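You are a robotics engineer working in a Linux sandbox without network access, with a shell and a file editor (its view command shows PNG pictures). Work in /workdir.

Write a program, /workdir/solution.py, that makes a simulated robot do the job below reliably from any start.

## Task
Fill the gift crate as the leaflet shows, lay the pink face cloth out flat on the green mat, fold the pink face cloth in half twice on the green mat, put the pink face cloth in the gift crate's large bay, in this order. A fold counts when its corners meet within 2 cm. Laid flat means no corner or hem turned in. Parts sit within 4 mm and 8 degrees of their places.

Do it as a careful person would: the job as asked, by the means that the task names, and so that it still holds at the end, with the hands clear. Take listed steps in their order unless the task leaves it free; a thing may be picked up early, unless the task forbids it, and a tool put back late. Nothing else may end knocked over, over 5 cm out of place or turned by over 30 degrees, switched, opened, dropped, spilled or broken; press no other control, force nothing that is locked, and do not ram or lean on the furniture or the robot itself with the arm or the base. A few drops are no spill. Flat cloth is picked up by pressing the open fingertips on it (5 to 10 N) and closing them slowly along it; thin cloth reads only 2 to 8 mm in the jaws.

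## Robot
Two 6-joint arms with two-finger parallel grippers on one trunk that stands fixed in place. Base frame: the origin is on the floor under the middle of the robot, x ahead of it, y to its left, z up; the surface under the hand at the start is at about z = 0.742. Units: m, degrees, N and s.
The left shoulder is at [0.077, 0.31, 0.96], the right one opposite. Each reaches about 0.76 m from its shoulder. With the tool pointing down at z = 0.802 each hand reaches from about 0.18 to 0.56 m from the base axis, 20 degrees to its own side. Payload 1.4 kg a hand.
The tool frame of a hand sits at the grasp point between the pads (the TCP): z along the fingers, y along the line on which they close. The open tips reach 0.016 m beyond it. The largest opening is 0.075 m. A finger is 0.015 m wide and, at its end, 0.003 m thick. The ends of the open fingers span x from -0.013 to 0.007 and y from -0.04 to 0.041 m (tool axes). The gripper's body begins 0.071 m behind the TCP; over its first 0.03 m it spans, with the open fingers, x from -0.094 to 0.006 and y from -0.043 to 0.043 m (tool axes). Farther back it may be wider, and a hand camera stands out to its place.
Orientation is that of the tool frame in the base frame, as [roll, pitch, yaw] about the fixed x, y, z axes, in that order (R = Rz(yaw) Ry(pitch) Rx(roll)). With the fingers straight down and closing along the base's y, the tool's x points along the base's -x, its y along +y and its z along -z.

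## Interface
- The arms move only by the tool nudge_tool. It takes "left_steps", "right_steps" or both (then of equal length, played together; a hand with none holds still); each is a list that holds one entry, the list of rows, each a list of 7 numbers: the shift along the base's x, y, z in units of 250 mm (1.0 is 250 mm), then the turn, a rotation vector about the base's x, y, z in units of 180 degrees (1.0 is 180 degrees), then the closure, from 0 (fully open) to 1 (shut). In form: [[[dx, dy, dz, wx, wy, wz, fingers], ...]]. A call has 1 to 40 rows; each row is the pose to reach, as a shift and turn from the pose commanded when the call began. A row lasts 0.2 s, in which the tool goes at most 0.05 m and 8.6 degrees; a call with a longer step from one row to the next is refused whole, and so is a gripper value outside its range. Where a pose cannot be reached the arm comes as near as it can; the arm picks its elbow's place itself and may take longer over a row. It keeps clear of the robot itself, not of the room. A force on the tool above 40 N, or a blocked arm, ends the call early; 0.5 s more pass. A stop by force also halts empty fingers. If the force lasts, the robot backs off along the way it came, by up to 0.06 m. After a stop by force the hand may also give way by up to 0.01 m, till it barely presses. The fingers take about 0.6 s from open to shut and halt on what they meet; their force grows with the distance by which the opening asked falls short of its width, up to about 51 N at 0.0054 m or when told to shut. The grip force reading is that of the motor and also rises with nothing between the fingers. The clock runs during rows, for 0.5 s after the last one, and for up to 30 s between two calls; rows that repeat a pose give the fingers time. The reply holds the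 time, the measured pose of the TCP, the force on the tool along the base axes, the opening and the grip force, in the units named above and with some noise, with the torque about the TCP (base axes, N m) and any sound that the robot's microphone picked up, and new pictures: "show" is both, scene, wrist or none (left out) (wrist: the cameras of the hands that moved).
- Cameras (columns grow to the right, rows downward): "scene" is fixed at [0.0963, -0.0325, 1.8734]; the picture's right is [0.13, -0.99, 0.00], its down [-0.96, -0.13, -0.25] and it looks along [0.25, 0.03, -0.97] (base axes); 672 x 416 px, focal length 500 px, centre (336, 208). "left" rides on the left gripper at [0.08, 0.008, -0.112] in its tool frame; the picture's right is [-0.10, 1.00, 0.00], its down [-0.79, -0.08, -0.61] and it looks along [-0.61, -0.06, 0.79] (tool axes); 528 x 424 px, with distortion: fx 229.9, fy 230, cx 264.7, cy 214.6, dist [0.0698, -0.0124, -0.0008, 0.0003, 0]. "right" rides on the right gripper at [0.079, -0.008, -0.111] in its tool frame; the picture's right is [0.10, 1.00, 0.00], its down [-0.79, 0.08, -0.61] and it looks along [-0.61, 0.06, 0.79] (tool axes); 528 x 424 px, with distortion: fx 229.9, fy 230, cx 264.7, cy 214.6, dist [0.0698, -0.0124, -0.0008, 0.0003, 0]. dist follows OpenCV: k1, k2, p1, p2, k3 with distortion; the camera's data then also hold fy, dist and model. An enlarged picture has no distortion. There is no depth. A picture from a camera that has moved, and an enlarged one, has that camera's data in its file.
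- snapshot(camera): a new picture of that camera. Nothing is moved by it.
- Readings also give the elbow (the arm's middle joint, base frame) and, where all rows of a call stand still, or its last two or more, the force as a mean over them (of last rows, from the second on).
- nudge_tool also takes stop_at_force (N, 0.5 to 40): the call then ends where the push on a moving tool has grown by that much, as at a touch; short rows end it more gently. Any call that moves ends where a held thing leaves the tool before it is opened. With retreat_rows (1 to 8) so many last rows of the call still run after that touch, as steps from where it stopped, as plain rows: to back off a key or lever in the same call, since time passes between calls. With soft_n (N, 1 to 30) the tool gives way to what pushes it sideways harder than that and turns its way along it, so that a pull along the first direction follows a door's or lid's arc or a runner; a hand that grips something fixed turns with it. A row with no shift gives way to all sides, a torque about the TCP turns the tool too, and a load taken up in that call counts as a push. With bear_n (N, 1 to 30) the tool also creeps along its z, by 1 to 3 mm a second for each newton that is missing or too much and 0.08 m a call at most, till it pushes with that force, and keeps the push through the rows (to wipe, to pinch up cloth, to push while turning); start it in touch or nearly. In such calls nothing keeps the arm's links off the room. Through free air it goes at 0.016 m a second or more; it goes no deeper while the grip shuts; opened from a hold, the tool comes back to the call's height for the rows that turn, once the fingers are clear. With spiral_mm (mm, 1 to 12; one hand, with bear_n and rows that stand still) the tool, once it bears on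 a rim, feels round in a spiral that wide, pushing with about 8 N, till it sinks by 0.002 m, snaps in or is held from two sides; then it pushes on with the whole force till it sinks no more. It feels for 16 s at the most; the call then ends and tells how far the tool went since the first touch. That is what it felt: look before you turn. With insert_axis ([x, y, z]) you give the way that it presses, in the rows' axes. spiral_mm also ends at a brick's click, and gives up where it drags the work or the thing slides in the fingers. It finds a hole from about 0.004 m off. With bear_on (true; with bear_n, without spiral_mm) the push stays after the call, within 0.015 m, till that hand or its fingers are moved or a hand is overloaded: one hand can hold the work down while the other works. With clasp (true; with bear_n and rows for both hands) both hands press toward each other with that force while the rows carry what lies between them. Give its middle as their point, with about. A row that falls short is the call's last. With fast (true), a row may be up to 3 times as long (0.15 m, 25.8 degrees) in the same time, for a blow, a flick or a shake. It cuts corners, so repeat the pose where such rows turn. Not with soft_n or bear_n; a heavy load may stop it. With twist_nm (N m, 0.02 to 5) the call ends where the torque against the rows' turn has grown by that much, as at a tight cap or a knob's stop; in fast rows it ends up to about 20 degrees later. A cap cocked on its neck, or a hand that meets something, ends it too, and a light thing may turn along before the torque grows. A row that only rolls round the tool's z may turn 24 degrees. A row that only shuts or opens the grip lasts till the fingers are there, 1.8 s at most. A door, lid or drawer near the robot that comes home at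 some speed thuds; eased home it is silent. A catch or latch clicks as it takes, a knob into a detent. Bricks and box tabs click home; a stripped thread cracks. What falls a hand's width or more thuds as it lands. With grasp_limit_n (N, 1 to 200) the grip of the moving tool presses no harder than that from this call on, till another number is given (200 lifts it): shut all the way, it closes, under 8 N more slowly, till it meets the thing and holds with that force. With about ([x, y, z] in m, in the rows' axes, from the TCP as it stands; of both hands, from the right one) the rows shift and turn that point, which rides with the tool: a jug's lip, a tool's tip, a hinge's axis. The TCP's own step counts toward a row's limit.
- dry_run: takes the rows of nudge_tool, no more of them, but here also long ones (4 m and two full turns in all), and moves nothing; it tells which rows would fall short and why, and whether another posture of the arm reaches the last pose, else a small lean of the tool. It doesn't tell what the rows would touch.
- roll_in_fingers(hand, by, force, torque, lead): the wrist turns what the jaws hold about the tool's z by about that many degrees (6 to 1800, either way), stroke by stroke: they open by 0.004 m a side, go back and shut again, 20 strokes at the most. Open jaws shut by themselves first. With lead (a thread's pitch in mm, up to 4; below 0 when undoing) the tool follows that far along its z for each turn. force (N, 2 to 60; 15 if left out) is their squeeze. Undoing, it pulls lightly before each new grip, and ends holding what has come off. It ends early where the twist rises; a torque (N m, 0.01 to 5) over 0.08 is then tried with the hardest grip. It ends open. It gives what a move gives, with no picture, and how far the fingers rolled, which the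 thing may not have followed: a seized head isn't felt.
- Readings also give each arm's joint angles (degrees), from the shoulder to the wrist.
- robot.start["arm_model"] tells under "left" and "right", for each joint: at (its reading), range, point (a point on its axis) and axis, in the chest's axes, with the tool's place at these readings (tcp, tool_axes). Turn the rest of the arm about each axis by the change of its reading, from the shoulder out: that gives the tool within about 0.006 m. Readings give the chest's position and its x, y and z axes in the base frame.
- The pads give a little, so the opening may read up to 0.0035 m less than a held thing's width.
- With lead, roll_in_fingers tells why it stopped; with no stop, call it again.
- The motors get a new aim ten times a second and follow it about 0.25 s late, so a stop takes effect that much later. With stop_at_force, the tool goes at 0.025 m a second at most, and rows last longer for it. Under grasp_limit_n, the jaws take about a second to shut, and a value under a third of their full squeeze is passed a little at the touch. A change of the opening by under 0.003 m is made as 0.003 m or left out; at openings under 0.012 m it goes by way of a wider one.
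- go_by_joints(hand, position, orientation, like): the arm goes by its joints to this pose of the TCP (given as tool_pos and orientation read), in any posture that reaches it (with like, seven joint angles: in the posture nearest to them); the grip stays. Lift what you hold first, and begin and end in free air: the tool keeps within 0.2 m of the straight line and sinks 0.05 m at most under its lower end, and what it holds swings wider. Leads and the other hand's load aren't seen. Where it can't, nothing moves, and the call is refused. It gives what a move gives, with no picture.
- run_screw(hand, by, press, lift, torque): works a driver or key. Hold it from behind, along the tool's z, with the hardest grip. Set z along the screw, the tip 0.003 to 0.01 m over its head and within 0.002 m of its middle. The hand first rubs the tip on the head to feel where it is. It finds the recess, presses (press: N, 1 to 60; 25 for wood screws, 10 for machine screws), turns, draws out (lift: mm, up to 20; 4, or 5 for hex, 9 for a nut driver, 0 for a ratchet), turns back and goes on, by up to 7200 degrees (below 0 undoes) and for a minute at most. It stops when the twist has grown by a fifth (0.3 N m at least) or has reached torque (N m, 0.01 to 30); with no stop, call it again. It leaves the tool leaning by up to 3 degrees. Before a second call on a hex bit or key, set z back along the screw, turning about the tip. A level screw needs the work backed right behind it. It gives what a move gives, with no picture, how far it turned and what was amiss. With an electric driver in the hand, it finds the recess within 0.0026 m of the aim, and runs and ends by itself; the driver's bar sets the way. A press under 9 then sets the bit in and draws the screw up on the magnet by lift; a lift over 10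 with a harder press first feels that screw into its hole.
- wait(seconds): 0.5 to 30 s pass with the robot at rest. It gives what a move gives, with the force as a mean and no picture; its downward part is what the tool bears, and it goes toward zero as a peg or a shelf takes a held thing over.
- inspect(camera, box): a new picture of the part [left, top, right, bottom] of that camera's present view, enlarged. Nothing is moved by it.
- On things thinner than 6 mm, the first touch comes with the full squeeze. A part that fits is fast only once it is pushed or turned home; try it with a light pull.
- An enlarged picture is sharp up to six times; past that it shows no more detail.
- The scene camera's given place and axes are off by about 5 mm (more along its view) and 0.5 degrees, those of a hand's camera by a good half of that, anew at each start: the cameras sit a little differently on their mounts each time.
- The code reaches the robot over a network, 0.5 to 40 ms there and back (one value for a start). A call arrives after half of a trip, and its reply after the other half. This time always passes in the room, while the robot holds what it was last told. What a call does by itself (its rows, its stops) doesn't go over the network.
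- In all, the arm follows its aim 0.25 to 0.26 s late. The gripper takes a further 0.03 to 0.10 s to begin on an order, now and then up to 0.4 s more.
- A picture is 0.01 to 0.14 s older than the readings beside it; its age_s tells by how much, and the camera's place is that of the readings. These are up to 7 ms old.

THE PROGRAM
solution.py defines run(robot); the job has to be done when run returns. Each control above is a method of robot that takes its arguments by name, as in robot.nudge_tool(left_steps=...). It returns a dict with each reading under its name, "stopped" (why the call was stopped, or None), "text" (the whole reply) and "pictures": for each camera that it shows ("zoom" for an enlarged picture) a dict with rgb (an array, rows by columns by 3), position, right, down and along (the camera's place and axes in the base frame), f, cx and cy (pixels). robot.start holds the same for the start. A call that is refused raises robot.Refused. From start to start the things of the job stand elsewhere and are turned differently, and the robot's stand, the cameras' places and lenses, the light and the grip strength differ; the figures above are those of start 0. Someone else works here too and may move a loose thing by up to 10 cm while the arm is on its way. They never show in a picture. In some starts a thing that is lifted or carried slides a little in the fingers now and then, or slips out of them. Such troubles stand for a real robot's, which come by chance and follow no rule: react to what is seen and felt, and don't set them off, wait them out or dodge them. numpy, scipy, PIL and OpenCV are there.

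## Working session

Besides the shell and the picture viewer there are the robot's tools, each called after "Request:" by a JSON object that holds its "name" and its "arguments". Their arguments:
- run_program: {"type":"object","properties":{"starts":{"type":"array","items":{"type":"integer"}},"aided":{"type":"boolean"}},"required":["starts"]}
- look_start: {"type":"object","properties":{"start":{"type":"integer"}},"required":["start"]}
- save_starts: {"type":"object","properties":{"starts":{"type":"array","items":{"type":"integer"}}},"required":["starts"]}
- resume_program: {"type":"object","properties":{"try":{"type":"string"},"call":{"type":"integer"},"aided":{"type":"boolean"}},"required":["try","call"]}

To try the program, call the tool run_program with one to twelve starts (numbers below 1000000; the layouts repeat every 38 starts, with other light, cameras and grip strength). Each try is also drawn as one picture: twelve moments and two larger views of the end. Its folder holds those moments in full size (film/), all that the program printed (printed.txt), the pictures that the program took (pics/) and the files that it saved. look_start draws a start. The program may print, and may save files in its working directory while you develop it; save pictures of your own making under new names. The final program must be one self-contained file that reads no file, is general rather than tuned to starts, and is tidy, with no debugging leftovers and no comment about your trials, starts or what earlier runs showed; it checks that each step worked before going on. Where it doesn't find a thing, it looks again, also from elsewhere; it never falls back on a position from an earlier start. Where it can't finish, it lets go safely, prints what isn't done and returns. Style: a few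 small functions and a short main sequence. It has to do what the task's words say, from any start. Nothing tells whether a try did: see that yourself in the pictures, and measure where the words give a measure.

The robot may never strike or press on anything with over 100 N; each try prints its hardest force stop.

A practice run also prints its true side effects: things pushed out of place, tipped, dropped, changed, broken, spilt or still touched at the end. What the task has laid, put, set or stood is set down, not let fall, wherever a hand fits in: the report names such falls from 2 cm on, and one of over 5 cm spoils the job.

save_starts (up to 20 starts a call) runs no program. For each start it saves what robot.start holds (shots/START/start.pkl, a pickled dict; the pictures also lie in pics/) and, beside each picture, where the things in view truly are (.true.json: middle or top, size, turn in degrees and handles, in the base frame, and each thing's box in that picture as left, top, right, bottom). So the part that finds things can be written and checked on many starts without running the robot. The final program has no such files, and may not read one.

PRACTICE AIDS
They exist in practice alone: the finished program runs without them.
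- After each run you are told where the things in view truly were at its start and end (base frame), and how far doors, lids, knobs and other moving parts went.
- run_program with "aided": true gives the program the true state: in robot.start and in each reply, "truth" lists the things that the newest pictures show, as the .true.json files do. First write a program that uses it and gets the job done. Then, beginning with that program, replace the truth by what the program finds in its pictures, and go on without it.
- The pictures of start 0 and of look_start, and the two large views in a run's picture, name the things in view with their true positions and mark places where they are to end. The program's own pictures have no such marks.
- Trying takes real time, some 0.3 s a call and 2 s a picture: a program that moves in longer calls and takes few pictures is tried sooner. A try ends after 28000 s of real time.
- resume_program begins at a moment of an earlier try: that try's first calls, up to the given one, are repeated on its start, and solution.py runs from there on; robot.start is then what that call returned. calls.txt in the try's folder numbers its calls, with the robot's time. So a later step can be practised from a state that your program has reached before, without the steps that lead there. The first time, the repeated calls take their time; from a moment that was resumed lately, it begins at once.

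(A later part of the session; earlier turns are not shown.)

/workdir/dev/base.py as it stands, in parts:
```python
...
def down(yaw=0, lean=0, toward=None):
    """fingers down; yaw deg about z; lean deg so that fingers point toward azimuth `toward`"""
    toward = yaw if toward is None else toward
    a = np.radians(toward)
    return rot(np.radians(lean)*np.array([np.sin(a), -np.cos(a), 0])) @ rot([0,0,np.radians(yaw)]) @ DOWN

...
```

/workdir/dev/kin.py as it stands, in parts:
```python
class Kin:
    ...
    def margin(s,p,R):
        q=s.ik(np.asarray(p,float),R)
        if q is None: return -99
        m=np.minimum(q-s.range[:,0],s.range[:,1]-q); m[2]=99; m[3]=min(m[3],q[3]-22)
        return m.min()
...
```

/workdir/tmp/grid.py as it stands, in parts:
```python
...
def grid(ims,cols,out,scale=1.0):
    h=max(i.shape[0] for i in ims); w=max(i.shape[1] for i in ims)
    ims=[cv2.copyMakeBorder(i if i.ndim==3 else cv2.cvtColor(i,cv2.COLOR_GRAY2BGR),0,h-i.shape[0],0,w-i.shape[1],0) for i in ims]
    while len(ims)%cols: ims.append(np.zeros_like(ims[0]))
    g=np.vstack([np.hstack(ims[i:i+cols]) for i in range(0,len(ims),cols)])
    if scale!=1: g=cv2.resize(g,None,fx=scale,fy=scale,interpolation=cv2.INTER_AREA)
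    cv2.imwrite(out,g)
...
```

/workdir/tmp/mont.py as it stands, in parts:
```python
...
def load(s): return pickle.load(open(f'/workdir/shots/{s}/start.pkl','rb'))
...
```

View /workdir/tmp/a.png

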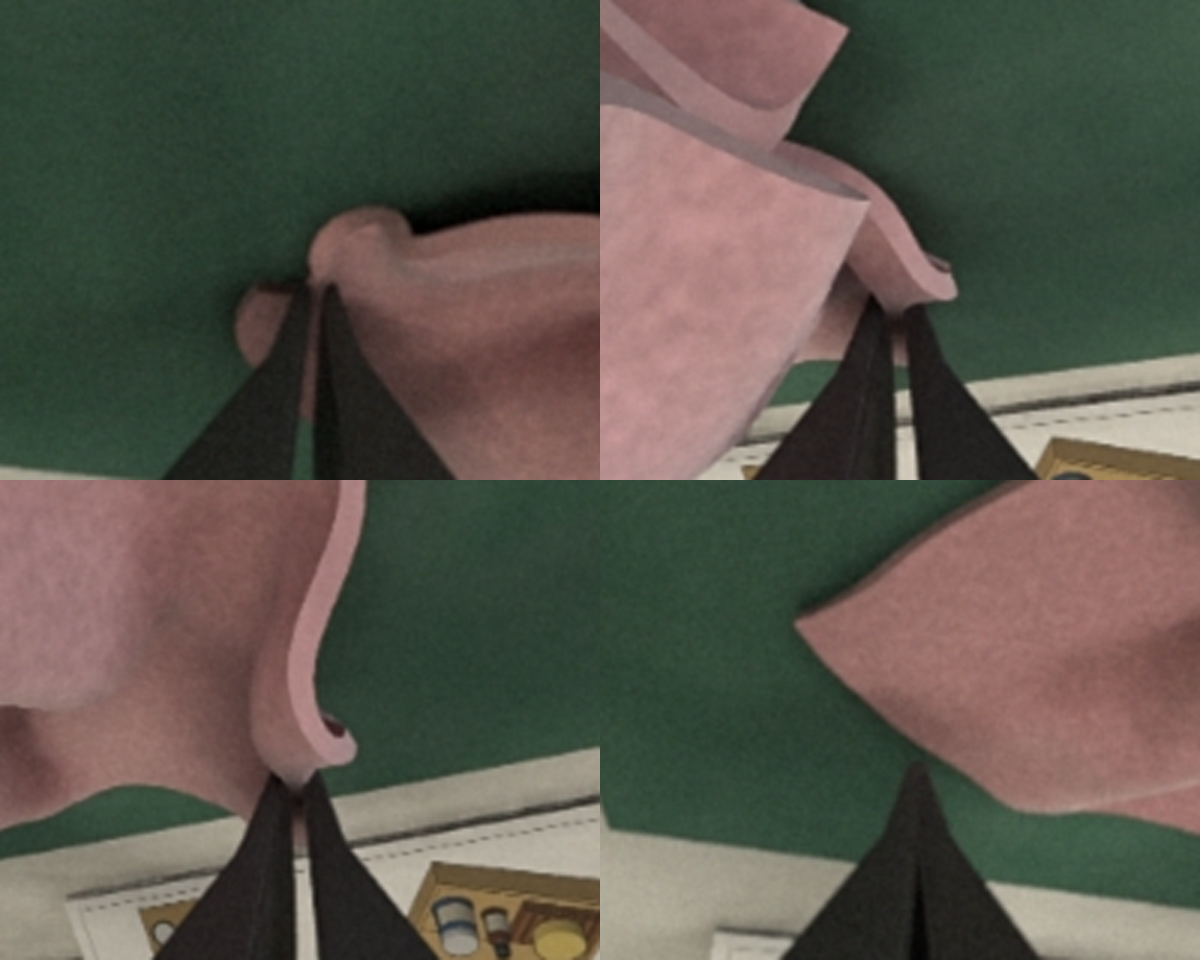

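```bash
cd /workdir; cat > tmp/t.py <<'E'
exec(open('/workdir/dev/base.py').read()); exec(open('/workdir/dev/kin.py').read())
d=pickle.load(open('shots/0/start.pkl','rb'))
k=Kin(d['arm_model']['left'],np.array(d['chest position']))
print('max TCP radius; rows lean (+: camera under, -: camera over), cols yaw from radial')
yaws=[0,20,40,60,80,90,100,110,120,130,140,150]
print('     ',yaws)
for lean in (60,50,40,30,20,0,-20,-30,-40,-50,-60,-70,-80):
    row=[]
    for yaw in yaws:
        R=down(yaw,lean); best=0
        for r in np.arange(0.3,0.8,0.005):
            if k.margin([0.06+r,0.3,0.765],R)>1: best=r
        row.append(int(best*1000))
    print(lean,row,'cam dz %.3f'%(R@[0.08,0,-0.112])[2])
E
python3 tmp/t.py; python3 - <<'E'
import pickle,cv2,sys,numpy as np
sys.path.insert(0,'/workdir/tmp'); from grid import grid
ims=[]
for s in (27,28,29,32,33,35):
    im=pickle.load(open(f'/workdir/shots/{s}/start.pkl','rb'))['pictures']['scene']['rgb'][:,:,::-1].copy(); cv2.putText(im,str(s),(5,25),0,0.9,(0,255,255),2); ims.append(im)
grid(ims,2,'/workdir/tmp/a.png')
E
```

```text
max TCP radius; rows lean (+: camera under, -: camera over), cols yaw from radial
      [0, 20, 40, 60, 80, 90, 100, 110, 120, 130, 140, 150]
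60 [715, 705, 675, 620, 530, 480, 0, 0, 0, 0, 0, 0] cam dz -0.013
50 [685, 680, 650, 605, 540, 505, 0, 0, 0, 0, 0, 0] cam dz 0.011
40 [650, 645, 625, 585, 540, 515, 490, 0, 0, 0, 0, 0] cam dz 0.034
30 [610, 605, 590, 570, 540, 525, 510, 0, 0, 0, 0, 0] cam dz 0.057
20 [570, 570, 560, 550, 535, 530, 520, 515, 0, 0, 0, 0] cam dz 0.078
0 [485, 490, 495, 505, 520, 530, 535, 545, 550, 0, 0, 0] cam dz 0.112
-20 [400, 410, 430, 460, 495, 515, 540, 560, 585, 350, 0, 0] cam dz 0.133
-30 [350, 360, 385, 430, 480, 510, 535, 565, 595, 395, 0, 0] cam dz 0.137
-40 [300, 310, 340, 390, 460, 495, 530, 570, 605, 405, 0, 0] cam dz 0.137
-50 [0, 0, 0, 345, 430, 480, 525, 570, 615, 395, 0, 0] cam dz 0.133
-60 [0, 0, 0, 0, 385, 450, 510, 565, 590, 365, 0, 0] cam dz 0.125
-70 [0, 0, 0, 0, 315, 395, 485, 565, 485, 330, 0, 0] cam dz 0.113
-80 [0, 0, 0, 0, 0, 0, 395, 565, 400, 0, 0, 0] cam dz 0.098
```

View /workdir/tmp/a.png

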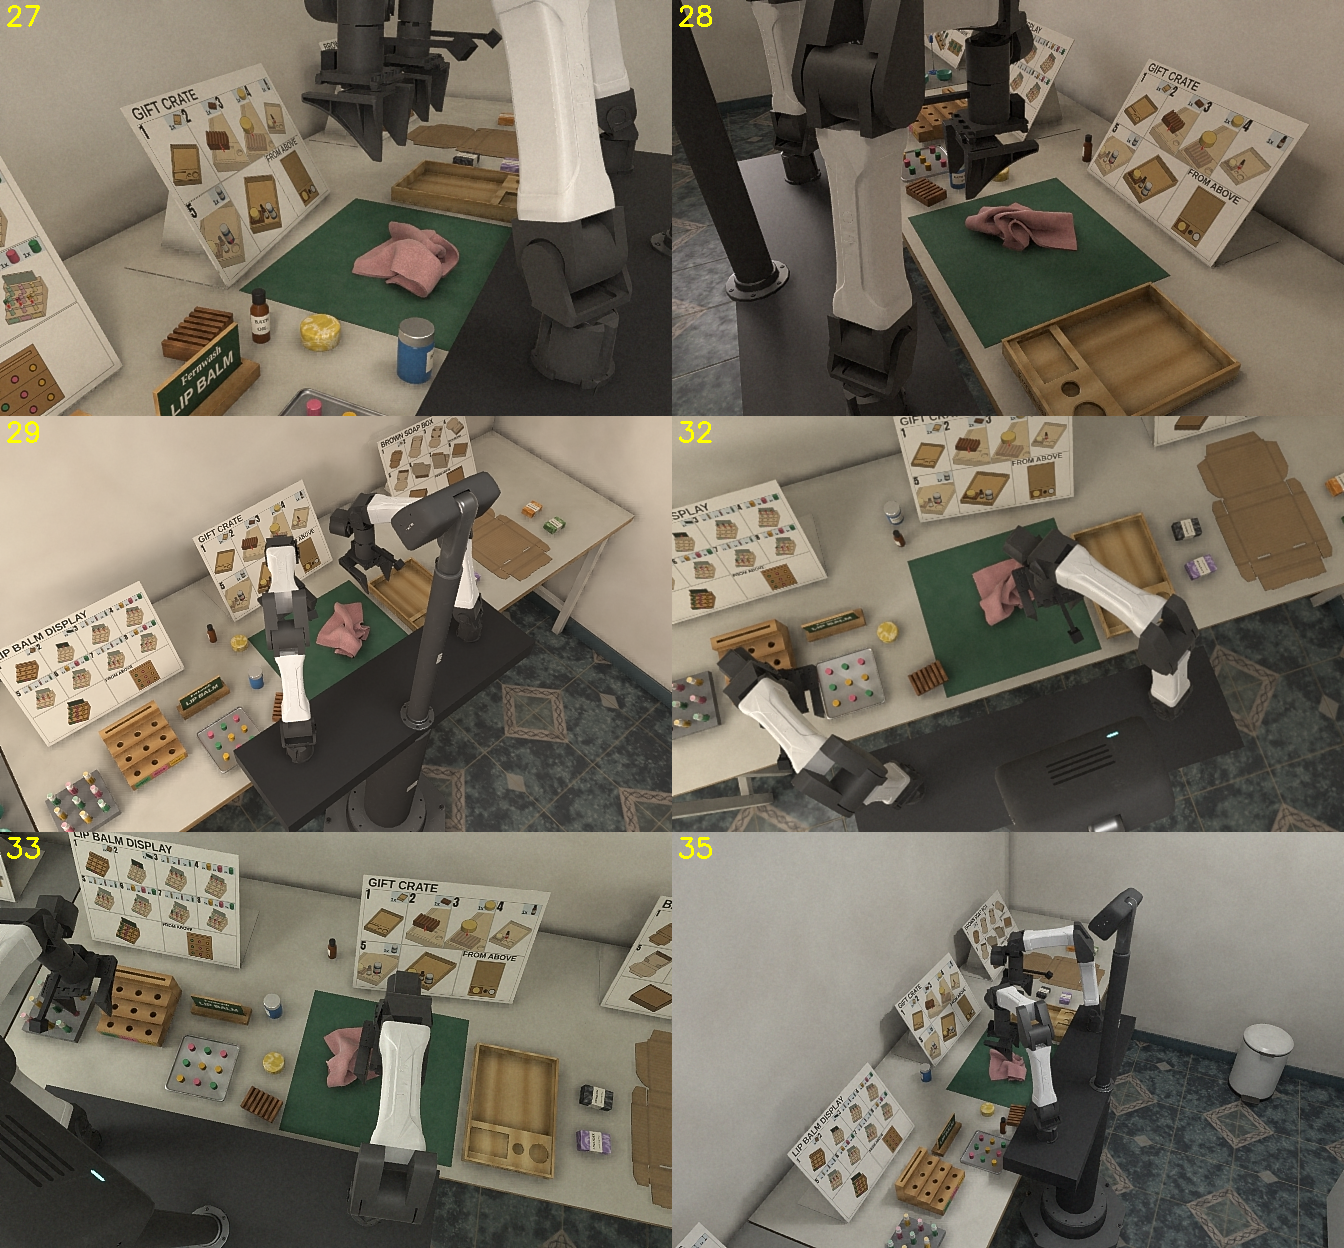

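```bash
cd /workdir
cat > tmp/col.py <<'E'
import pickle,json,cv2,numpy as np
np.set_printoptions(precision=2,suppress=True,linewidth=200)
def L(rgb): 
    l=np.log(rgb.astype(float)+4); return np.stack([l[...,0]-l[...,1],l[...,2]-l[...,1],l[...,1]],-1)
S={k:[] for k in('mat','table','cloth','soap','dish','crate','lid','finger')}
for s in range(38):
    d=pickle.load(open(f'shots/{s}/start.pkl','rb')); T={}
    for c in ('scene','left','right'):
        for t in json.load(open(f'shots/{s}/pics/000_{c}.true.json'))['things']: T[t['name']]=t
    mat=np.array(T["gift crate's large bay"]['top'][:2])+[-0.019,0.325]
    for cn in ('scene','right'):
        c=d['pictures'][cn]; im=L(cv2.GaussianBlur(c['rgb'],(0,0),0.8))
        def samp(c0,rx,ry,z):
            P=np.array([[c0[0]+a,c0[1]+b,z] for a in np.linspace(-rx,rx,15) for b in np.linspace(-ry,ry,15)])-c['position']
            n=np.c_[P@c['right'],P@c['down']]/(P@c['along'])[:,None]
            if cn!='scene': r2=(n**2).sum(1,keepdims=True); n=n*(1+0.07*r2-0.012*r2*r2)
            uv=(n*c['f']+[c['cx'],c['cy']]).round().astype(int); ok=(uv>=0).all(1)&(uv[:,0]<im.shape[1])&(uv[:,1]<im.shape[0])
            return im[uv[ok,1],uv[ok,0]]
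        m=samp(mat,.18,.19,.742); m=m[m[:,0]<-0.2]
        if len(m)<20: continue
        m=np.median(m,0); S['mat'].append(m)
        t=samp(mat+[0,0.24],.18,.02,.74); t=t[(t[:,2]>m[2]+0.4)&(abs(t[:,0])<.3)]
        if len(t)<20: continue
        t=np.median(t,0); S['table'].append(t)
        for k,n,r,z,f in (('cloth','pink face cloth',.03,.77,0.2),('soap','round soap',.01,.764,0.0),('dish','soap dish',.015,.763,0.2),('crate',"gift crate's large bay",.08,.745,0.12)):
            if n in T:
                v=samp(T[n].get('centre',T[n].get('top')),r,r,z); v=v-t
                v=v[v[:,0]>f] if f else v[v[:,1]<-0.2]
                if len(v)>50: S[k].append(np.median(v,0))
        S.setdefault('mat-table',[]).append(m-t)
for k,v in S.items():
    if v: v=np.array(v); print(k,len(v),'min',v.min(0),'med',np.median(v,0),'max',v.max(0))
E
python3 tmp/col.py
```

```text
mat 74 min [-0.4  -0.34  4.03] med [-0.28 -0.24  4.39] max [-0.22 -0.14  4.78]
table 73 min [-0.05 -0.2   4.7 ] med [ 0.06 -0.12  5.04] max [ 0.12 -0.03  5.31]
cloth 69 min [ 0.25  0.01 -0.93] med [ 0.28  0.06 -0.5 ] max [ 0.33  0.09 -0.18]
soap 51 min [ 0.07 -0.73 -2.01] med [ 0.1  -0.49  0.05] max [ 0.15 -0.3   0.21]
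dish 49 min [ 0.25 -0.35 -0.99] med [ 0.3  -0.27 -0.83] max [ 0.33 -0.17 -0.58]
crate 72 min [ 0.15 -0.33 -0.58] med [ 0.17 -0.31 -0.32] max [ 0.19 -0.28 -0.04]
mat-table 73 min [-0.37 -0.14 -0.76] med [-0.34 -0.12 -0.64] max [-0.29 -0.1  -0.49]
```

```bash
cd /workdir
python3 - <<'E'
import pickle,cv2,sys,numpy as np
sys.path.insert(0,'/workdir/tmp'); from grid import grid
from scipy.spatial.transform import Rotation
np.set_printoptions(precision=4,suppress=True,linewidth=200)
ims=[]
for h in ('left','right'):
    A=[];P=[]
    for s in range(38):
        d=pickle.load(open(f'/workdir/shots/{s}/start.pkl','rb')); c=d['pictures'][h]
        R=Rotation.from_euler('xyz',d[h+'_orientation'],degrees=True).as_matrix()
        P.append(np.r_[R.T@(c['position']-d[h+'_tool_pos']),R.T@c['along'],R.T@c['right'],c['f'],c['cx'],c['cy']])
        A.append(c['rgb'][:,:,::-1])
    P=np.array(P); print(h,P.mean(0),'\n sd',P.std(0))
    for s in (3,7): ims.append(cv2.resize(np.clip(A[s][160:310,160:370]*1.5,0,255).astype(np.uint8),None,fx=3,fy=3,interpolation=cv2.INTER_CUBIC))
    ims.append(cv2.resize(np.clip(np.mean(A,0)[160:310,160:370]*1.5,0,255).astype(np.uint8),None,fx=3,fy=3,interpolation=cv2.INTER_CUBIC))
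grid(ims,3,'/workdir/tmp/a.png',0.75)
E
```

```text
left [  0.0801   0.0078  -0.1114  -0.6092  -0.0597   0.7908  -0.0975   0.9952   0.     229.9    264.7    214.6   ] 
 sd [0.0001 0.0002 0.0001 0.0008 0.001  0.0006 0.0011 0.0001 0.001  0.     0.     0.    ]
right [  0.0799  -0.0078  -0.111   -0.6092   0.0596   0.7908   0.0975   0.9952   0.0001 229.9    264.7    214.6   ] 
 sd [0.0006 0.0004 0.0003 0.0008 0.001  0.0006 0.0012 0.0001 0.0009 0.     0.     0.    ]
```

View /workdir/tmp/a.png

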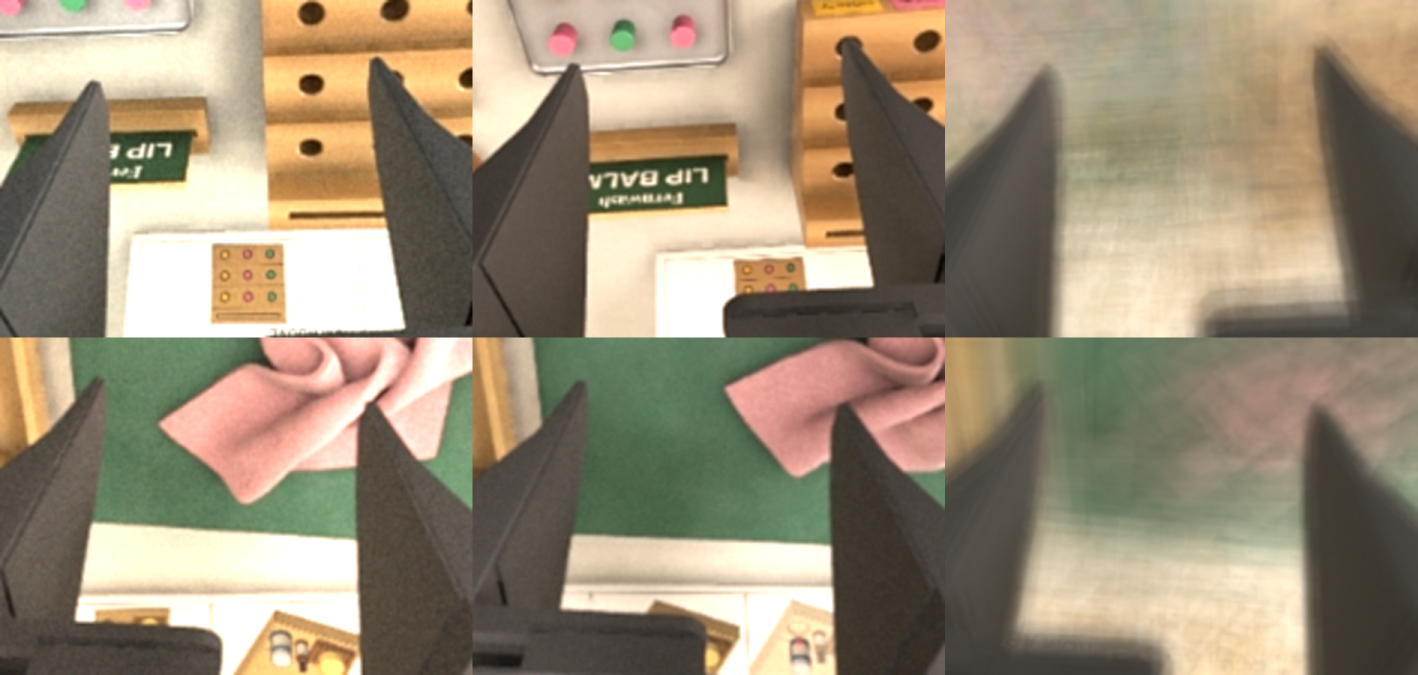

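```bash
cd /workdir; mkdir -p src; cat > src/a_geometry.py <<'E'
"""Fill the gift crate, then spread the face cloth, fold it twice and lay it in the crate's large bay."""
import itertools
import time
from dataclasses import dataclass, field

import cv2
import numpy as np
from scipy import ndimage
from scipy.optimize import least_squares
from scipy.spatial.transform import Rotation

TABLE_Z, MAT_Z = 0.740, 0.742
MAT_SIZE = np.array([0.376, 0.406])
UP = np.array([0.0, 0.0, 1.0])
TIP = 0.016  # from the grasp point to the fingertips
OPEN = 0.075


class Trouble(Exception):
    """A step cannot be finished."""


# ---------------------------------------------------------------- geometry

def rot(vector):
    return cv2.Rodrigues(np.asarray(vector, float))[0]


def rotvec(matrix):
    return Rotation.from_matrix(matrix).as_rotvec()


def spin(degrees):
    return rot(np.radians(degrees) * UP)


def unit(v):
    return v / (np.linalg.norm(v, axis=-1, keepdims=True) + 1e-12)


def length(v):
    return np.linalg.norm(v, axis=-1)


def wrap(degrees, period=360.0):
    return (degrees + period / 2) % period - period / 2


def bearing(v):
    return np.degrees(np.arctan2(v[1], v[0]))


def heading(degrees):
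    return np.array([np.cos(np.radians(degrees)), np.sin(np.radians(degrees))])


def at(xy, z):
    """Points of the plane at height z."""
    xy = np.asarray(xy, float)[..., :2]
    return np.concatenate([xy, np.broadcast_to(z, xy.shape[:-1])[..., None]], -1)


def fingers_down(yaw, lean=0.0):
    """Tool axes with the jaws level, the camera behind as seen along yaw, and the fingers leaning ahead."""
    return spin(yaw) @ rot([0, -np.radians(lean), 0]) @ np.diag([-1.0, 1.0, -1.0])


def rectangle(size, centre=(0, 0), yaw=0.0):
    """Corners, counterclockwise."""
    return np.array([[-1, -1], [1, -1], [1, 1], [-1, 1]]) * np.asarray(size) / 2 @ spin(yaw)[:2, :2].T + centre


def polyline(corners, count, closed=True):
    """Points along the sides of a polygon, each with its direction: an array (n, 2, 3)."""
    ends = np.roll(corners, -1, 0) if closed else corners[1:]
    steps = (np.arange(count)[:, None] + 1) / (count + 1)
    return np.concatenate([np.stack([a + steps * (b - a), np.tile(unit(b - a), (count, 1))], 1)
                           for a, b in zip(corners, ends)])


def ring(centre, radius, count, first=0.0, last=360.0):
    """Points of a level circle, counterclockwise, each with its direction."""
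    a = np.radians(first + (last - first) * (np.arange(count) + 0.5) / count)
    out = np.stack([np.cos(a), np.sin(a), 0 * a], 1)
    return np.stack([centre + radius * out, np.cross(UP, out)], 1)


def placed(edges, position, axes):
    moved = edges @ axes.T
    moved[:, 0] += position
    return moved

E
cat > src/b_view.py <<'E'

# ---------------------------------------------------------------- pictures

@dataclass
class View:
    """A picture without distortion, its camera's pose, and how far that pose can be trusted."""
    rgb: np.ndarray
    position: np.ndarray
    axes: np.ndarray
    f: float
    centre: np.ndarray
    white: np.ndarray = None
    hidden: np.ndarray = None
    doubt: np.ndarray = None

    def project(self, points):
        local = (np.asarray(points) - self.position) @ self.axes
        return self.centre + self.f * local[..., :2] / np.maximum(local[..., 2:], 1e-3)

    def rays(self, pixels):
        return at((np.asarray(pixels) - self.centre) / self.f, 1.0) @ self.axes.T

    def on_plane(self, pixels, z):
        rays = self.rays(pixels)
        return self.position + rays * (z - self.position[2]) / np.minimum(rays[..., 2:], -1e-3)

    def sample(self, image, pixels):
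        """The image's values at these pixels, of any shape."""
        flat = np.clip(pixels.reshape(-1, 2), -9, 9999).astype(np.float32)
        rows = np.resize(flat, (-(-len(flat) // 512), 512, 2))
        values = cv2.remap(image, rows, None, cv2.INTER_LINEAR, borderMode=cv2.BORDER_REPLICATE)
        return values.reshape(-1, *image.shape[2:])[:len(flat)].reshape(*pixels.shape[:-1], *image.shape[2:])

    def shows(self, pixels):
        inside = ((pixels > 1) & (pixels < np.array(self.rgb.shape[1::-1]) - 2)).all(-1)
        return inside & (self.sample(self.hidden, pixels) == 0)

    def tint(self, rgb):
        """Log red/green, log blue/green and log brightness, all relative to the table."""
        return log_colour(rgb) - self.white

    def shifted(self, twist, pivot):
        turn = rot(twist[3:])
        return View(self.rgb, pivot + twist[:3] + turn @ (self.position - pivot), turn @ self.axes,
                    self.f, self.centre, self.white, self.hidden, self.doubt)


def log_colour(rgb):
    r, g, b = np.moveaxis(np.log(np.maximum(rgb, 0) + 4), -1, 0)
    return np.stack([r - g, b - g, g], -1)


def table_white(rgb, last):
    """The colour of the table: the bright, nearly grey part of a picture. Without one, the last known tint."""
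    colour = log_colour(rgb[::4, ::4]).reshape(-1, 3)
    reach = 0.2 if last is None else 0.09
    tint = np.array([0.05, -0.11]) if last is None else last[:2]
    grey = colour[(length(colour[:, :2] - tint) < reach) & (colour[:, 2] > np.percentile(colour[:, 2], 60))
                  & (colour[:, 2] > 4.4) & (colour[:, 2] < 5.5)]
    if len(grey) > 0.04 * len(colour):
        return np.median(grey, 0)
    return np.r_[tint, 5.0 if last is None else last[2]]


def ramp(value, zero, one):
    return np.clip((value - zero) / (one - zero), 0, 1)


def is_green(c):
    return ramp(c[..., 0], -0.1, -0.2) * ramp(c[..., 1], 0.12, 0.04)


def is_pink(c):
    return ramp(c[..., 0], 0.08, 0.16) * ramp(c[..., 1] + 0.2 * c[..., 0], -0.04, 0.02)


def is_table(c):
    return ramp(length(c[..., :2]), 0.16, 0.1) * ramp(c[..., 2], -0.9, -0.6)


@dataclass
class Fit:
    """Parameters that lay an outline on a picture's edges."""
    x: np.ndarray
    information: np.ndarray
    seen: np.ndarray
    met: np.ndarray

    @property
    def share(self):
        return self.met.sum() / max(self.seen.sum(), 1)


def edge_profiles(view, pixels, normals, reach, judge):
    """How much each place along each normal looks like the wanted edge: (n, 2 * reach + 1)."""
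    steps = np.arange(-reach - 4, reach + 5)
    line = pixels[:, None] + steps[:, None] * normals[:, None]
    side = normals[:, None, ::-1] * [1, -1]
    rgb = np.mean([view.sample(view.rgb, line + k * side) for k in (-2, -1, 0, 1, 2)], 0)
    rgb = ndimage.gaussian_filter1d(rgb, 0.7, axis=1)
    inside, outside = rgb[:, :-8], rgb[:, 8:]
    slope = length(rgb[:, 5:-3] - rgb[:, 3:-5]) / length(inside + outside + 20)
    visible = view.shows(line)
    visible = visible[:, :-8] & visible[:, 8:]
    return slope * judge(view.tint(inside), view.tint(outside)) * visible, visible[:, reach]


def fit_outline(view, outline, doubt, judge, contrast=0.03):
    """Lay outline(x) on the picture's edges, for x of about zero with the covariance doubt.

    outline(x) gives pairs of pixels, a point and its neighbour along the edge, with the inside to the left.
    judge(inside, outside) weighs an edge by the colours on its sides.
    """
    root = np.linalg.cholesky(doubt)
    size = len(doubt)

    def linearise(z):
        pairs = outline(root @ z)
        normals = unit(pairs[:, 1] - pairs[:, 0])[:, ::-1] * [-1, 1]
        slopes = [((outline(root @ (z + 0.01 * e))[:, 0] - pairs[:, 0]) * normals).sum(1) * 100 for e in np.eye(size)]
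        return pairs[:, 0], normals, np.array(slopes).T

    z = np.zeros(size)
    pixels, normals, slopes = linearise(z)
    usable = view.shows(pixels)
    if not usable.any():
        return Fit(z, np.zeros((size, size)), usable, usable)
    reach = int(np.clip(3 * np.percentile(length(slopes[usable]), 80), 6, 90))
    strength = np.tanh(edge_profiles(view, pixels, normals, reach, judge)[0] / (2 * contrast))
    z = search_profiles(strength, slopes)
    for reach in (6, 4, 3):
        pixels, normals, slopes = linearise(z)
        strength, seen = edge_profiles(view, pixels, normals, reach, judge)
        peak = strength[:, 1:-1].argmax(1) + 1
        before, best, after = (strength[np.arange(len(peak)), peak + k] for k in (-1, 0, 1))
        offset = peak - reach + np.clip((after - before) / (4 * best - 2 * (after + before) + 1e-9), -1, 1)
        trust = ramp(best, 0.4 * contrast, contrast) * (best >= np.maximum(before, after))
        step = np.zeros(size)
        for _ in range(6):
            miss = offset - slopes @ step
            weight = trust / (1 + (miss / (reach / 4)) ** 2) ** 2
            information = slopes.T @ (weight[:, None] * slopes) / 2
            step = np.linalg.solve(information + np.eye(size), slopes.T @ (weight * offset) / 2 - z)
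        z = z + step
    inverse = np.linalg.inv(root)
    return Fit(root @ z, inverse.T @ information @ inverse, seen, seen & (trust > 0.5) & (abs(miss) < 1.5))


def search_profiles(strength, slopes):
    """The parameters (in standard deviations) under which most points lie on edges, by a narrowing random search."""
    random = np.random.default_rng(0)
    count, size = slopes.shape
    reach = strength.shape[1] // 2
    live = strength.max(1) > 0.2
    if live.sum() < 3:
        return np.zeros(size)
    strength, slopes = strength[live], slopes[live]
    tries = random.normal(size=(3000, size)) * 1.3
    for blur in np.geomspace(max(reach / 6, 1.5), 0.8, 8):
        wide = ndimage.gaussian_filter1d(ndimage.maximum_filter1d(strength, 2 * int(blur) + 1), blur / 2)
        wide[:, [0, -1]] = 0
        index = np.clip(np.rint(tries @ slopes.T).astype(int) + reach, 0, 2 * reach)
        score = wide[np.arange(len(wide)), index].sum(1) - 0.004 * len(wide) * (tries ** 2).sum(1)
        best = tries[np.argsort(-score)[:100]]
        jitter = np.linalg.inv(np.eye(size) * 4 + slopes.T @ slopes / len(slopes) * size / blur ** 2)
        tries = np.concatenate([best, np.repeat(best, 14, 0) + random.multivariate_normal(np.zeros(size), jitter, 1400)])
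    return best[0]


def pixel_pairs(view, edges):
    return view.project(np.stack([edges[:, 0], edges[:, 0] + 0.001 * edges[:, 1]], 1))

E
cat > tmp/finger.py <<'E'
for f in ('a_geometry','b_view'): exec(open(f'/workdir/src/{f}.py').read())
import pickle
np.set_printoptions(precision=4,suppress=True,linewidth=200)
def undist(c,zoom=2):
    K=np.array([[c['f'],0,c['cx']],[0,c['fy'],c['cy']],[0,0,1]]); K2=np.array([[c['f']*zoom,0,264],[0,c['f']*zoom,212],[0,0,1]])
    return cv2.undistort(c['rgb'],K,c['dist'],None,K2).astype(np.float32),c['f']*zoom,np.array([264,212.])
V=[]
for h in ('left','right'):
    for s in range(38):
        d=pickle.load(open(f'/workdir/shots/{s}/start.pkl','rb')); c=d['pictures'][h]
        R=Rotation.from_euler('xyz',d[h+'_orientation'],degrees=True).as_matrix()
        rgb,f,cc=undist(c)
        V.append(View(rgb,R.T@(c['position']-d[h+'_tool_pos']),R.T@np.stack([c['right'],c['down'],c['along']],1),f,cc,table_white(rgb,None),np.zeros(rgb.shape[:2],np.uint8)))
def model(p):
    F=np.array([[0.007,p[0],-0.012],[0.007,p[1],0.002],[0.007,0.0400,p[2]],[0.007,0.0375,p[2]],[p[3],0.0375,0.013],[p[4],0.0375,-0.002]])
    e=np.concatenate([polyline(F[:3],8,False),polyline(F[2:4],3,False),polyline(F[4:],12,False)])
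    e[:,1]*=-1
    m=e*[1,-1,1]; m[:,1]*=-1
    return np.concatenate([e,m]),F
p=np.array([0.052,0.044,0.016,-0.008,-0.025])
judge=lambda a,b: ramp(length(a[...,:2]-[-0.03,0.1]),0.25,0.15)*ramp(a[...,2],-0.4,-0.7)
for it in range(4):
    X=[];dP=[];sh=[]
    for v in V:
        f=fit_outline(v,lambda x:pixel_pairs(v,placed(model(p+x[3:])[0],x[:3],np.eye(3))),np.diag([.003]*3+[.0008]*5)**2,judge)
        X.append(f.x[:3]); dP.append(f.x[3:]); sh.append(f.share)
    X=np.array(X); p=p+np.median(dP,0); print(p,'off L',X[:38].mean(0),'R',X[38:].mean(0),'sd',X.std(0),np.round(np.percentile(sh,[0,10,50]),2))
ims=[]
import sys; sys.path.insert(0,'/workdir/tmp'); from grid import grid
for i in (3,7,41,50):
    v=V[i]; im=cv2.resize(np.clip(v.rgb[100:330,90:440,::-1]*1.5,0,255).astype(np.uint8),None,fx=2,fy=2)
    for u in v.project(model(p)[0][:,0]+X[i]): cv2.circle(im,tuple(((u-[90,100])*2+.5).round().astype(int)),1,(0,0,255),-1)
    ims.append(im)
grid(ims,2,'/workdir/tmp/a.png')
E
time python3 tmp/finger.py
```

```text
[ 0.052   0.0438  0.0159 -0.008  -0.025 ] off L [-0.0059 -0.0002 -0.0022] R [-0.0047  0.001  -0.0019] sd [0.0019 0.0027 0.0008] [0.   0.05 0.11]
[ 0.052   0.0436  0.0159 -0.008  -0.025 ] off L [-0.0059 -0.0001 -0.0021] R [-0.0047  0.0003 -0.0018] sd [0.0019 0.0027 0.0008] [0.   0.05 0.11]
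[ 0.052   0.0435  0.0159 -0.008  -0.025 ] off L [-0.006  -0.0002 -0.0021] R [-0.0043  0.0005 -0.0016] sd [0.0021 0.0025 0.0009] [0.   0.03 0.11]
[ 0.052   0.0433  0.0158 -0.008  -0.025 ] off L [-0.0059 -0.0002 -0.0019] R [-0.0045  0.0007 -0.0018] sd [0.0019 0.0026 0.0008] [0.   0.05 0.12]
real	0m5.297s
user	0m9.525s
sys	0m0.343s
```

View /workdir/tmp/a.png

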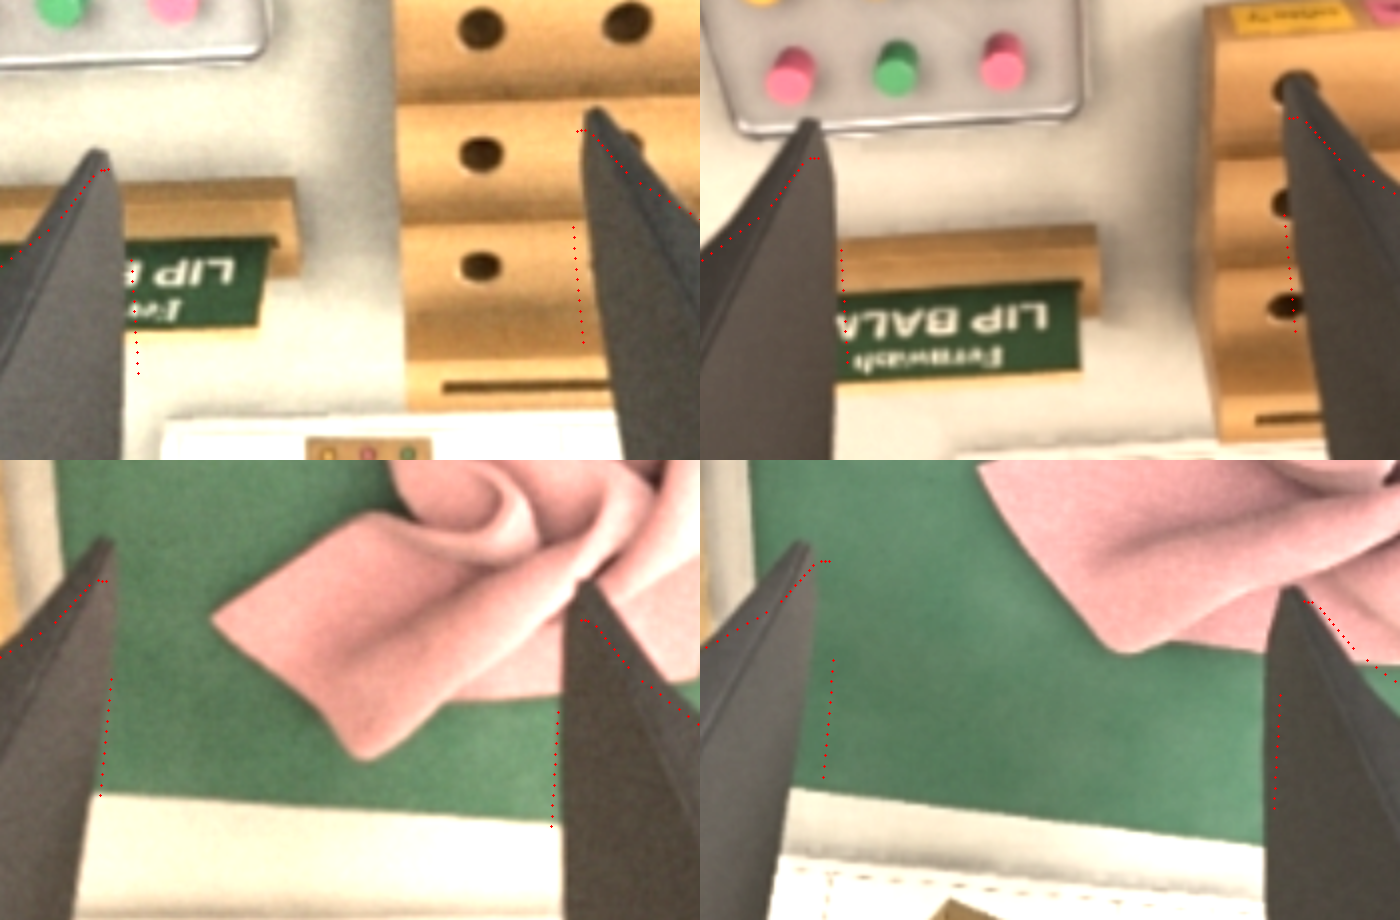

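```bash
cd /workdir; sed -i '/^    e\[:,1\]\*=-1$/d' tmp/finger.py; sed -i 's/for it in range(4)/for it in range(7)/' tmp/finger.py; python3 tmp/finger.py | tail -3
```

```text
[ 0.052   0.0425  0.0163 -0.0076 -0.0244] off L [-0.0001  0.0003 -0.0031] R [-0.0005 -0.0002 -0.0022] sd [0.0025 0.0019 0.0026] [0.35 0.5  0.61]
[ 0.052   0.0424  0.0163 -0.0076 -0.0243] off L [-0.0001  0.0003 -0.0031] R [-0.0006 -0.0002 -0.0023] sd [0.0026 0.0019 0.0026] [0.37 0.49 0.62]
[ 0.052   0.0424  0.0163 -0.0075 -0.0241] off L [-0.0001  0.0003 -0.003 ] R [-0.0005 -0.0002 -0.0022] sd [0.0025 0.0019 0.0027] [0.35 0.51 0.63]
```

View /workdir/tmp/a.png

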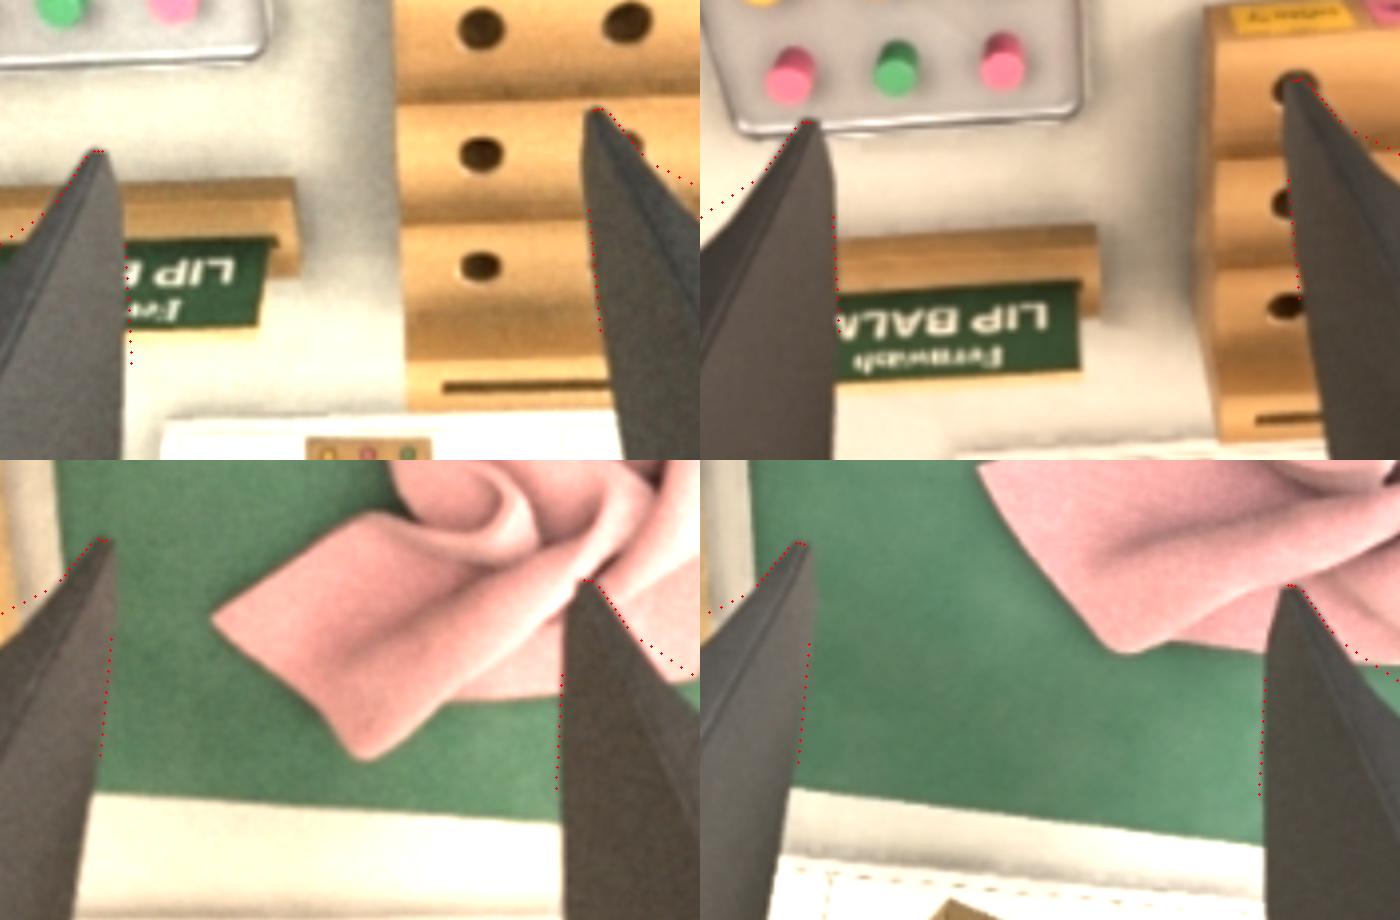

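```bash
cd /workdir; python3 - <<'E'
s=open('tmp/finger.py').read()
a=s.index('def model'); b=s.index('ims=[]')
s=s[:a]+'''def model(p):
    F=np.array([[p[5],p[0],-0.012],[p[5],p[1],0.002],[p[5],p[2],0.016],[p[5],p[6],0.016],[p[7],p[3],0.016],[-0.022,p[4],0.0]])
    e=np.concatenate([polyline(F[:3],8,False),polyline(F[2:4],3,False),polyline(F[3:5],4,False),polyline(F[4:],12,False)])
    m=e*[1,-1,1]; m[:,1]*=-1
    return np.concatenate([e,m]),F
p=np.array([0.048,0.043,0.0405,0.038,0.0385,0.008,0.0380,0.0])
judge=lambda a,b: ramp(length(a[...,:2]-[-0.03,0.1]),0.25,0.15)*ramp(a[...,2],-0.4,-0.7)
for it in range(14):
    X=[];dP=[];sh=[]
    for v in V:
        f=fit_outline(v,lambda x:pixel_pairs(v,placed(model(p+x[3:])[0],x[:3],np.eye(3))),np.diag([.0025]*3+[.001]*5+[1e-5,.0003,.001])**2*(1 if it<12 else np.diag([1]*3+[1e-4]*8)),judge)
        X.append(f.x[:3]); dP.append(f.x[3:]); sh.append(f.share)
    X=np.array(X); p=p+np.median(dP,0); m=X.mean(0)
    if it<12: p[5]+=0.7*(m[0]+0.55*m[2]); p[[0,1,2,3,4,6]]*=1-0.5*(0.79*m[2]-0.61*m[0])/0.14
    if it>10: print(p,'off L',X[:38].mean(0),'R',X[38:].mean(0),'sd',X.std(0),np.round(np.percentile(sh,[0,10,50]),2))
print(model(p)[1].round(4).tolist())
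'''+s[b:]
open('tmp/finger.py','w').write(s)
E
python3 tmp/finger.py
```

```text
[ 0.0455  0.043   0.0405  0.0373  0.0382  0.0056  0.0381 -0.0018] off L [ 0.0002  0.0002 -0.0003] R [-0.0002 -0.0001  0.0002] sd [0.0022 0.0019 0.0022] [0.71 0.82 0.94]
[ 0.0455  0.043   0.0405  0.0373  0.0382  0.0056  0.0381 -0.0018] off L [ 0.0002  0.0002 -0.0003] R [-0.0003 -0.0001  0.0005] sd [0.0026 0.0019 0.003 ] [0.66 0.79 0.94]
[ 0.0455  0.043   0.0405  0.0373  0.0382  0.0056  0.0381 -0.0018] off L [ 0.0002  0.0002 -0.0003] R [-0.0003 -0.0001  0.0005] sd [0.0026 0.0019 0.003 ] [0.66 0.8  0.94]
[[0.0056, 0.0455, -0.012], [0.0056, 0.043, 0.002], [0.0056, 0.0405, 0.016], [0.0056, 0.0381, 0.016], [-0.0018, 0.0373, 0.016], [-0.022, 0.0382, 0.0]]
```

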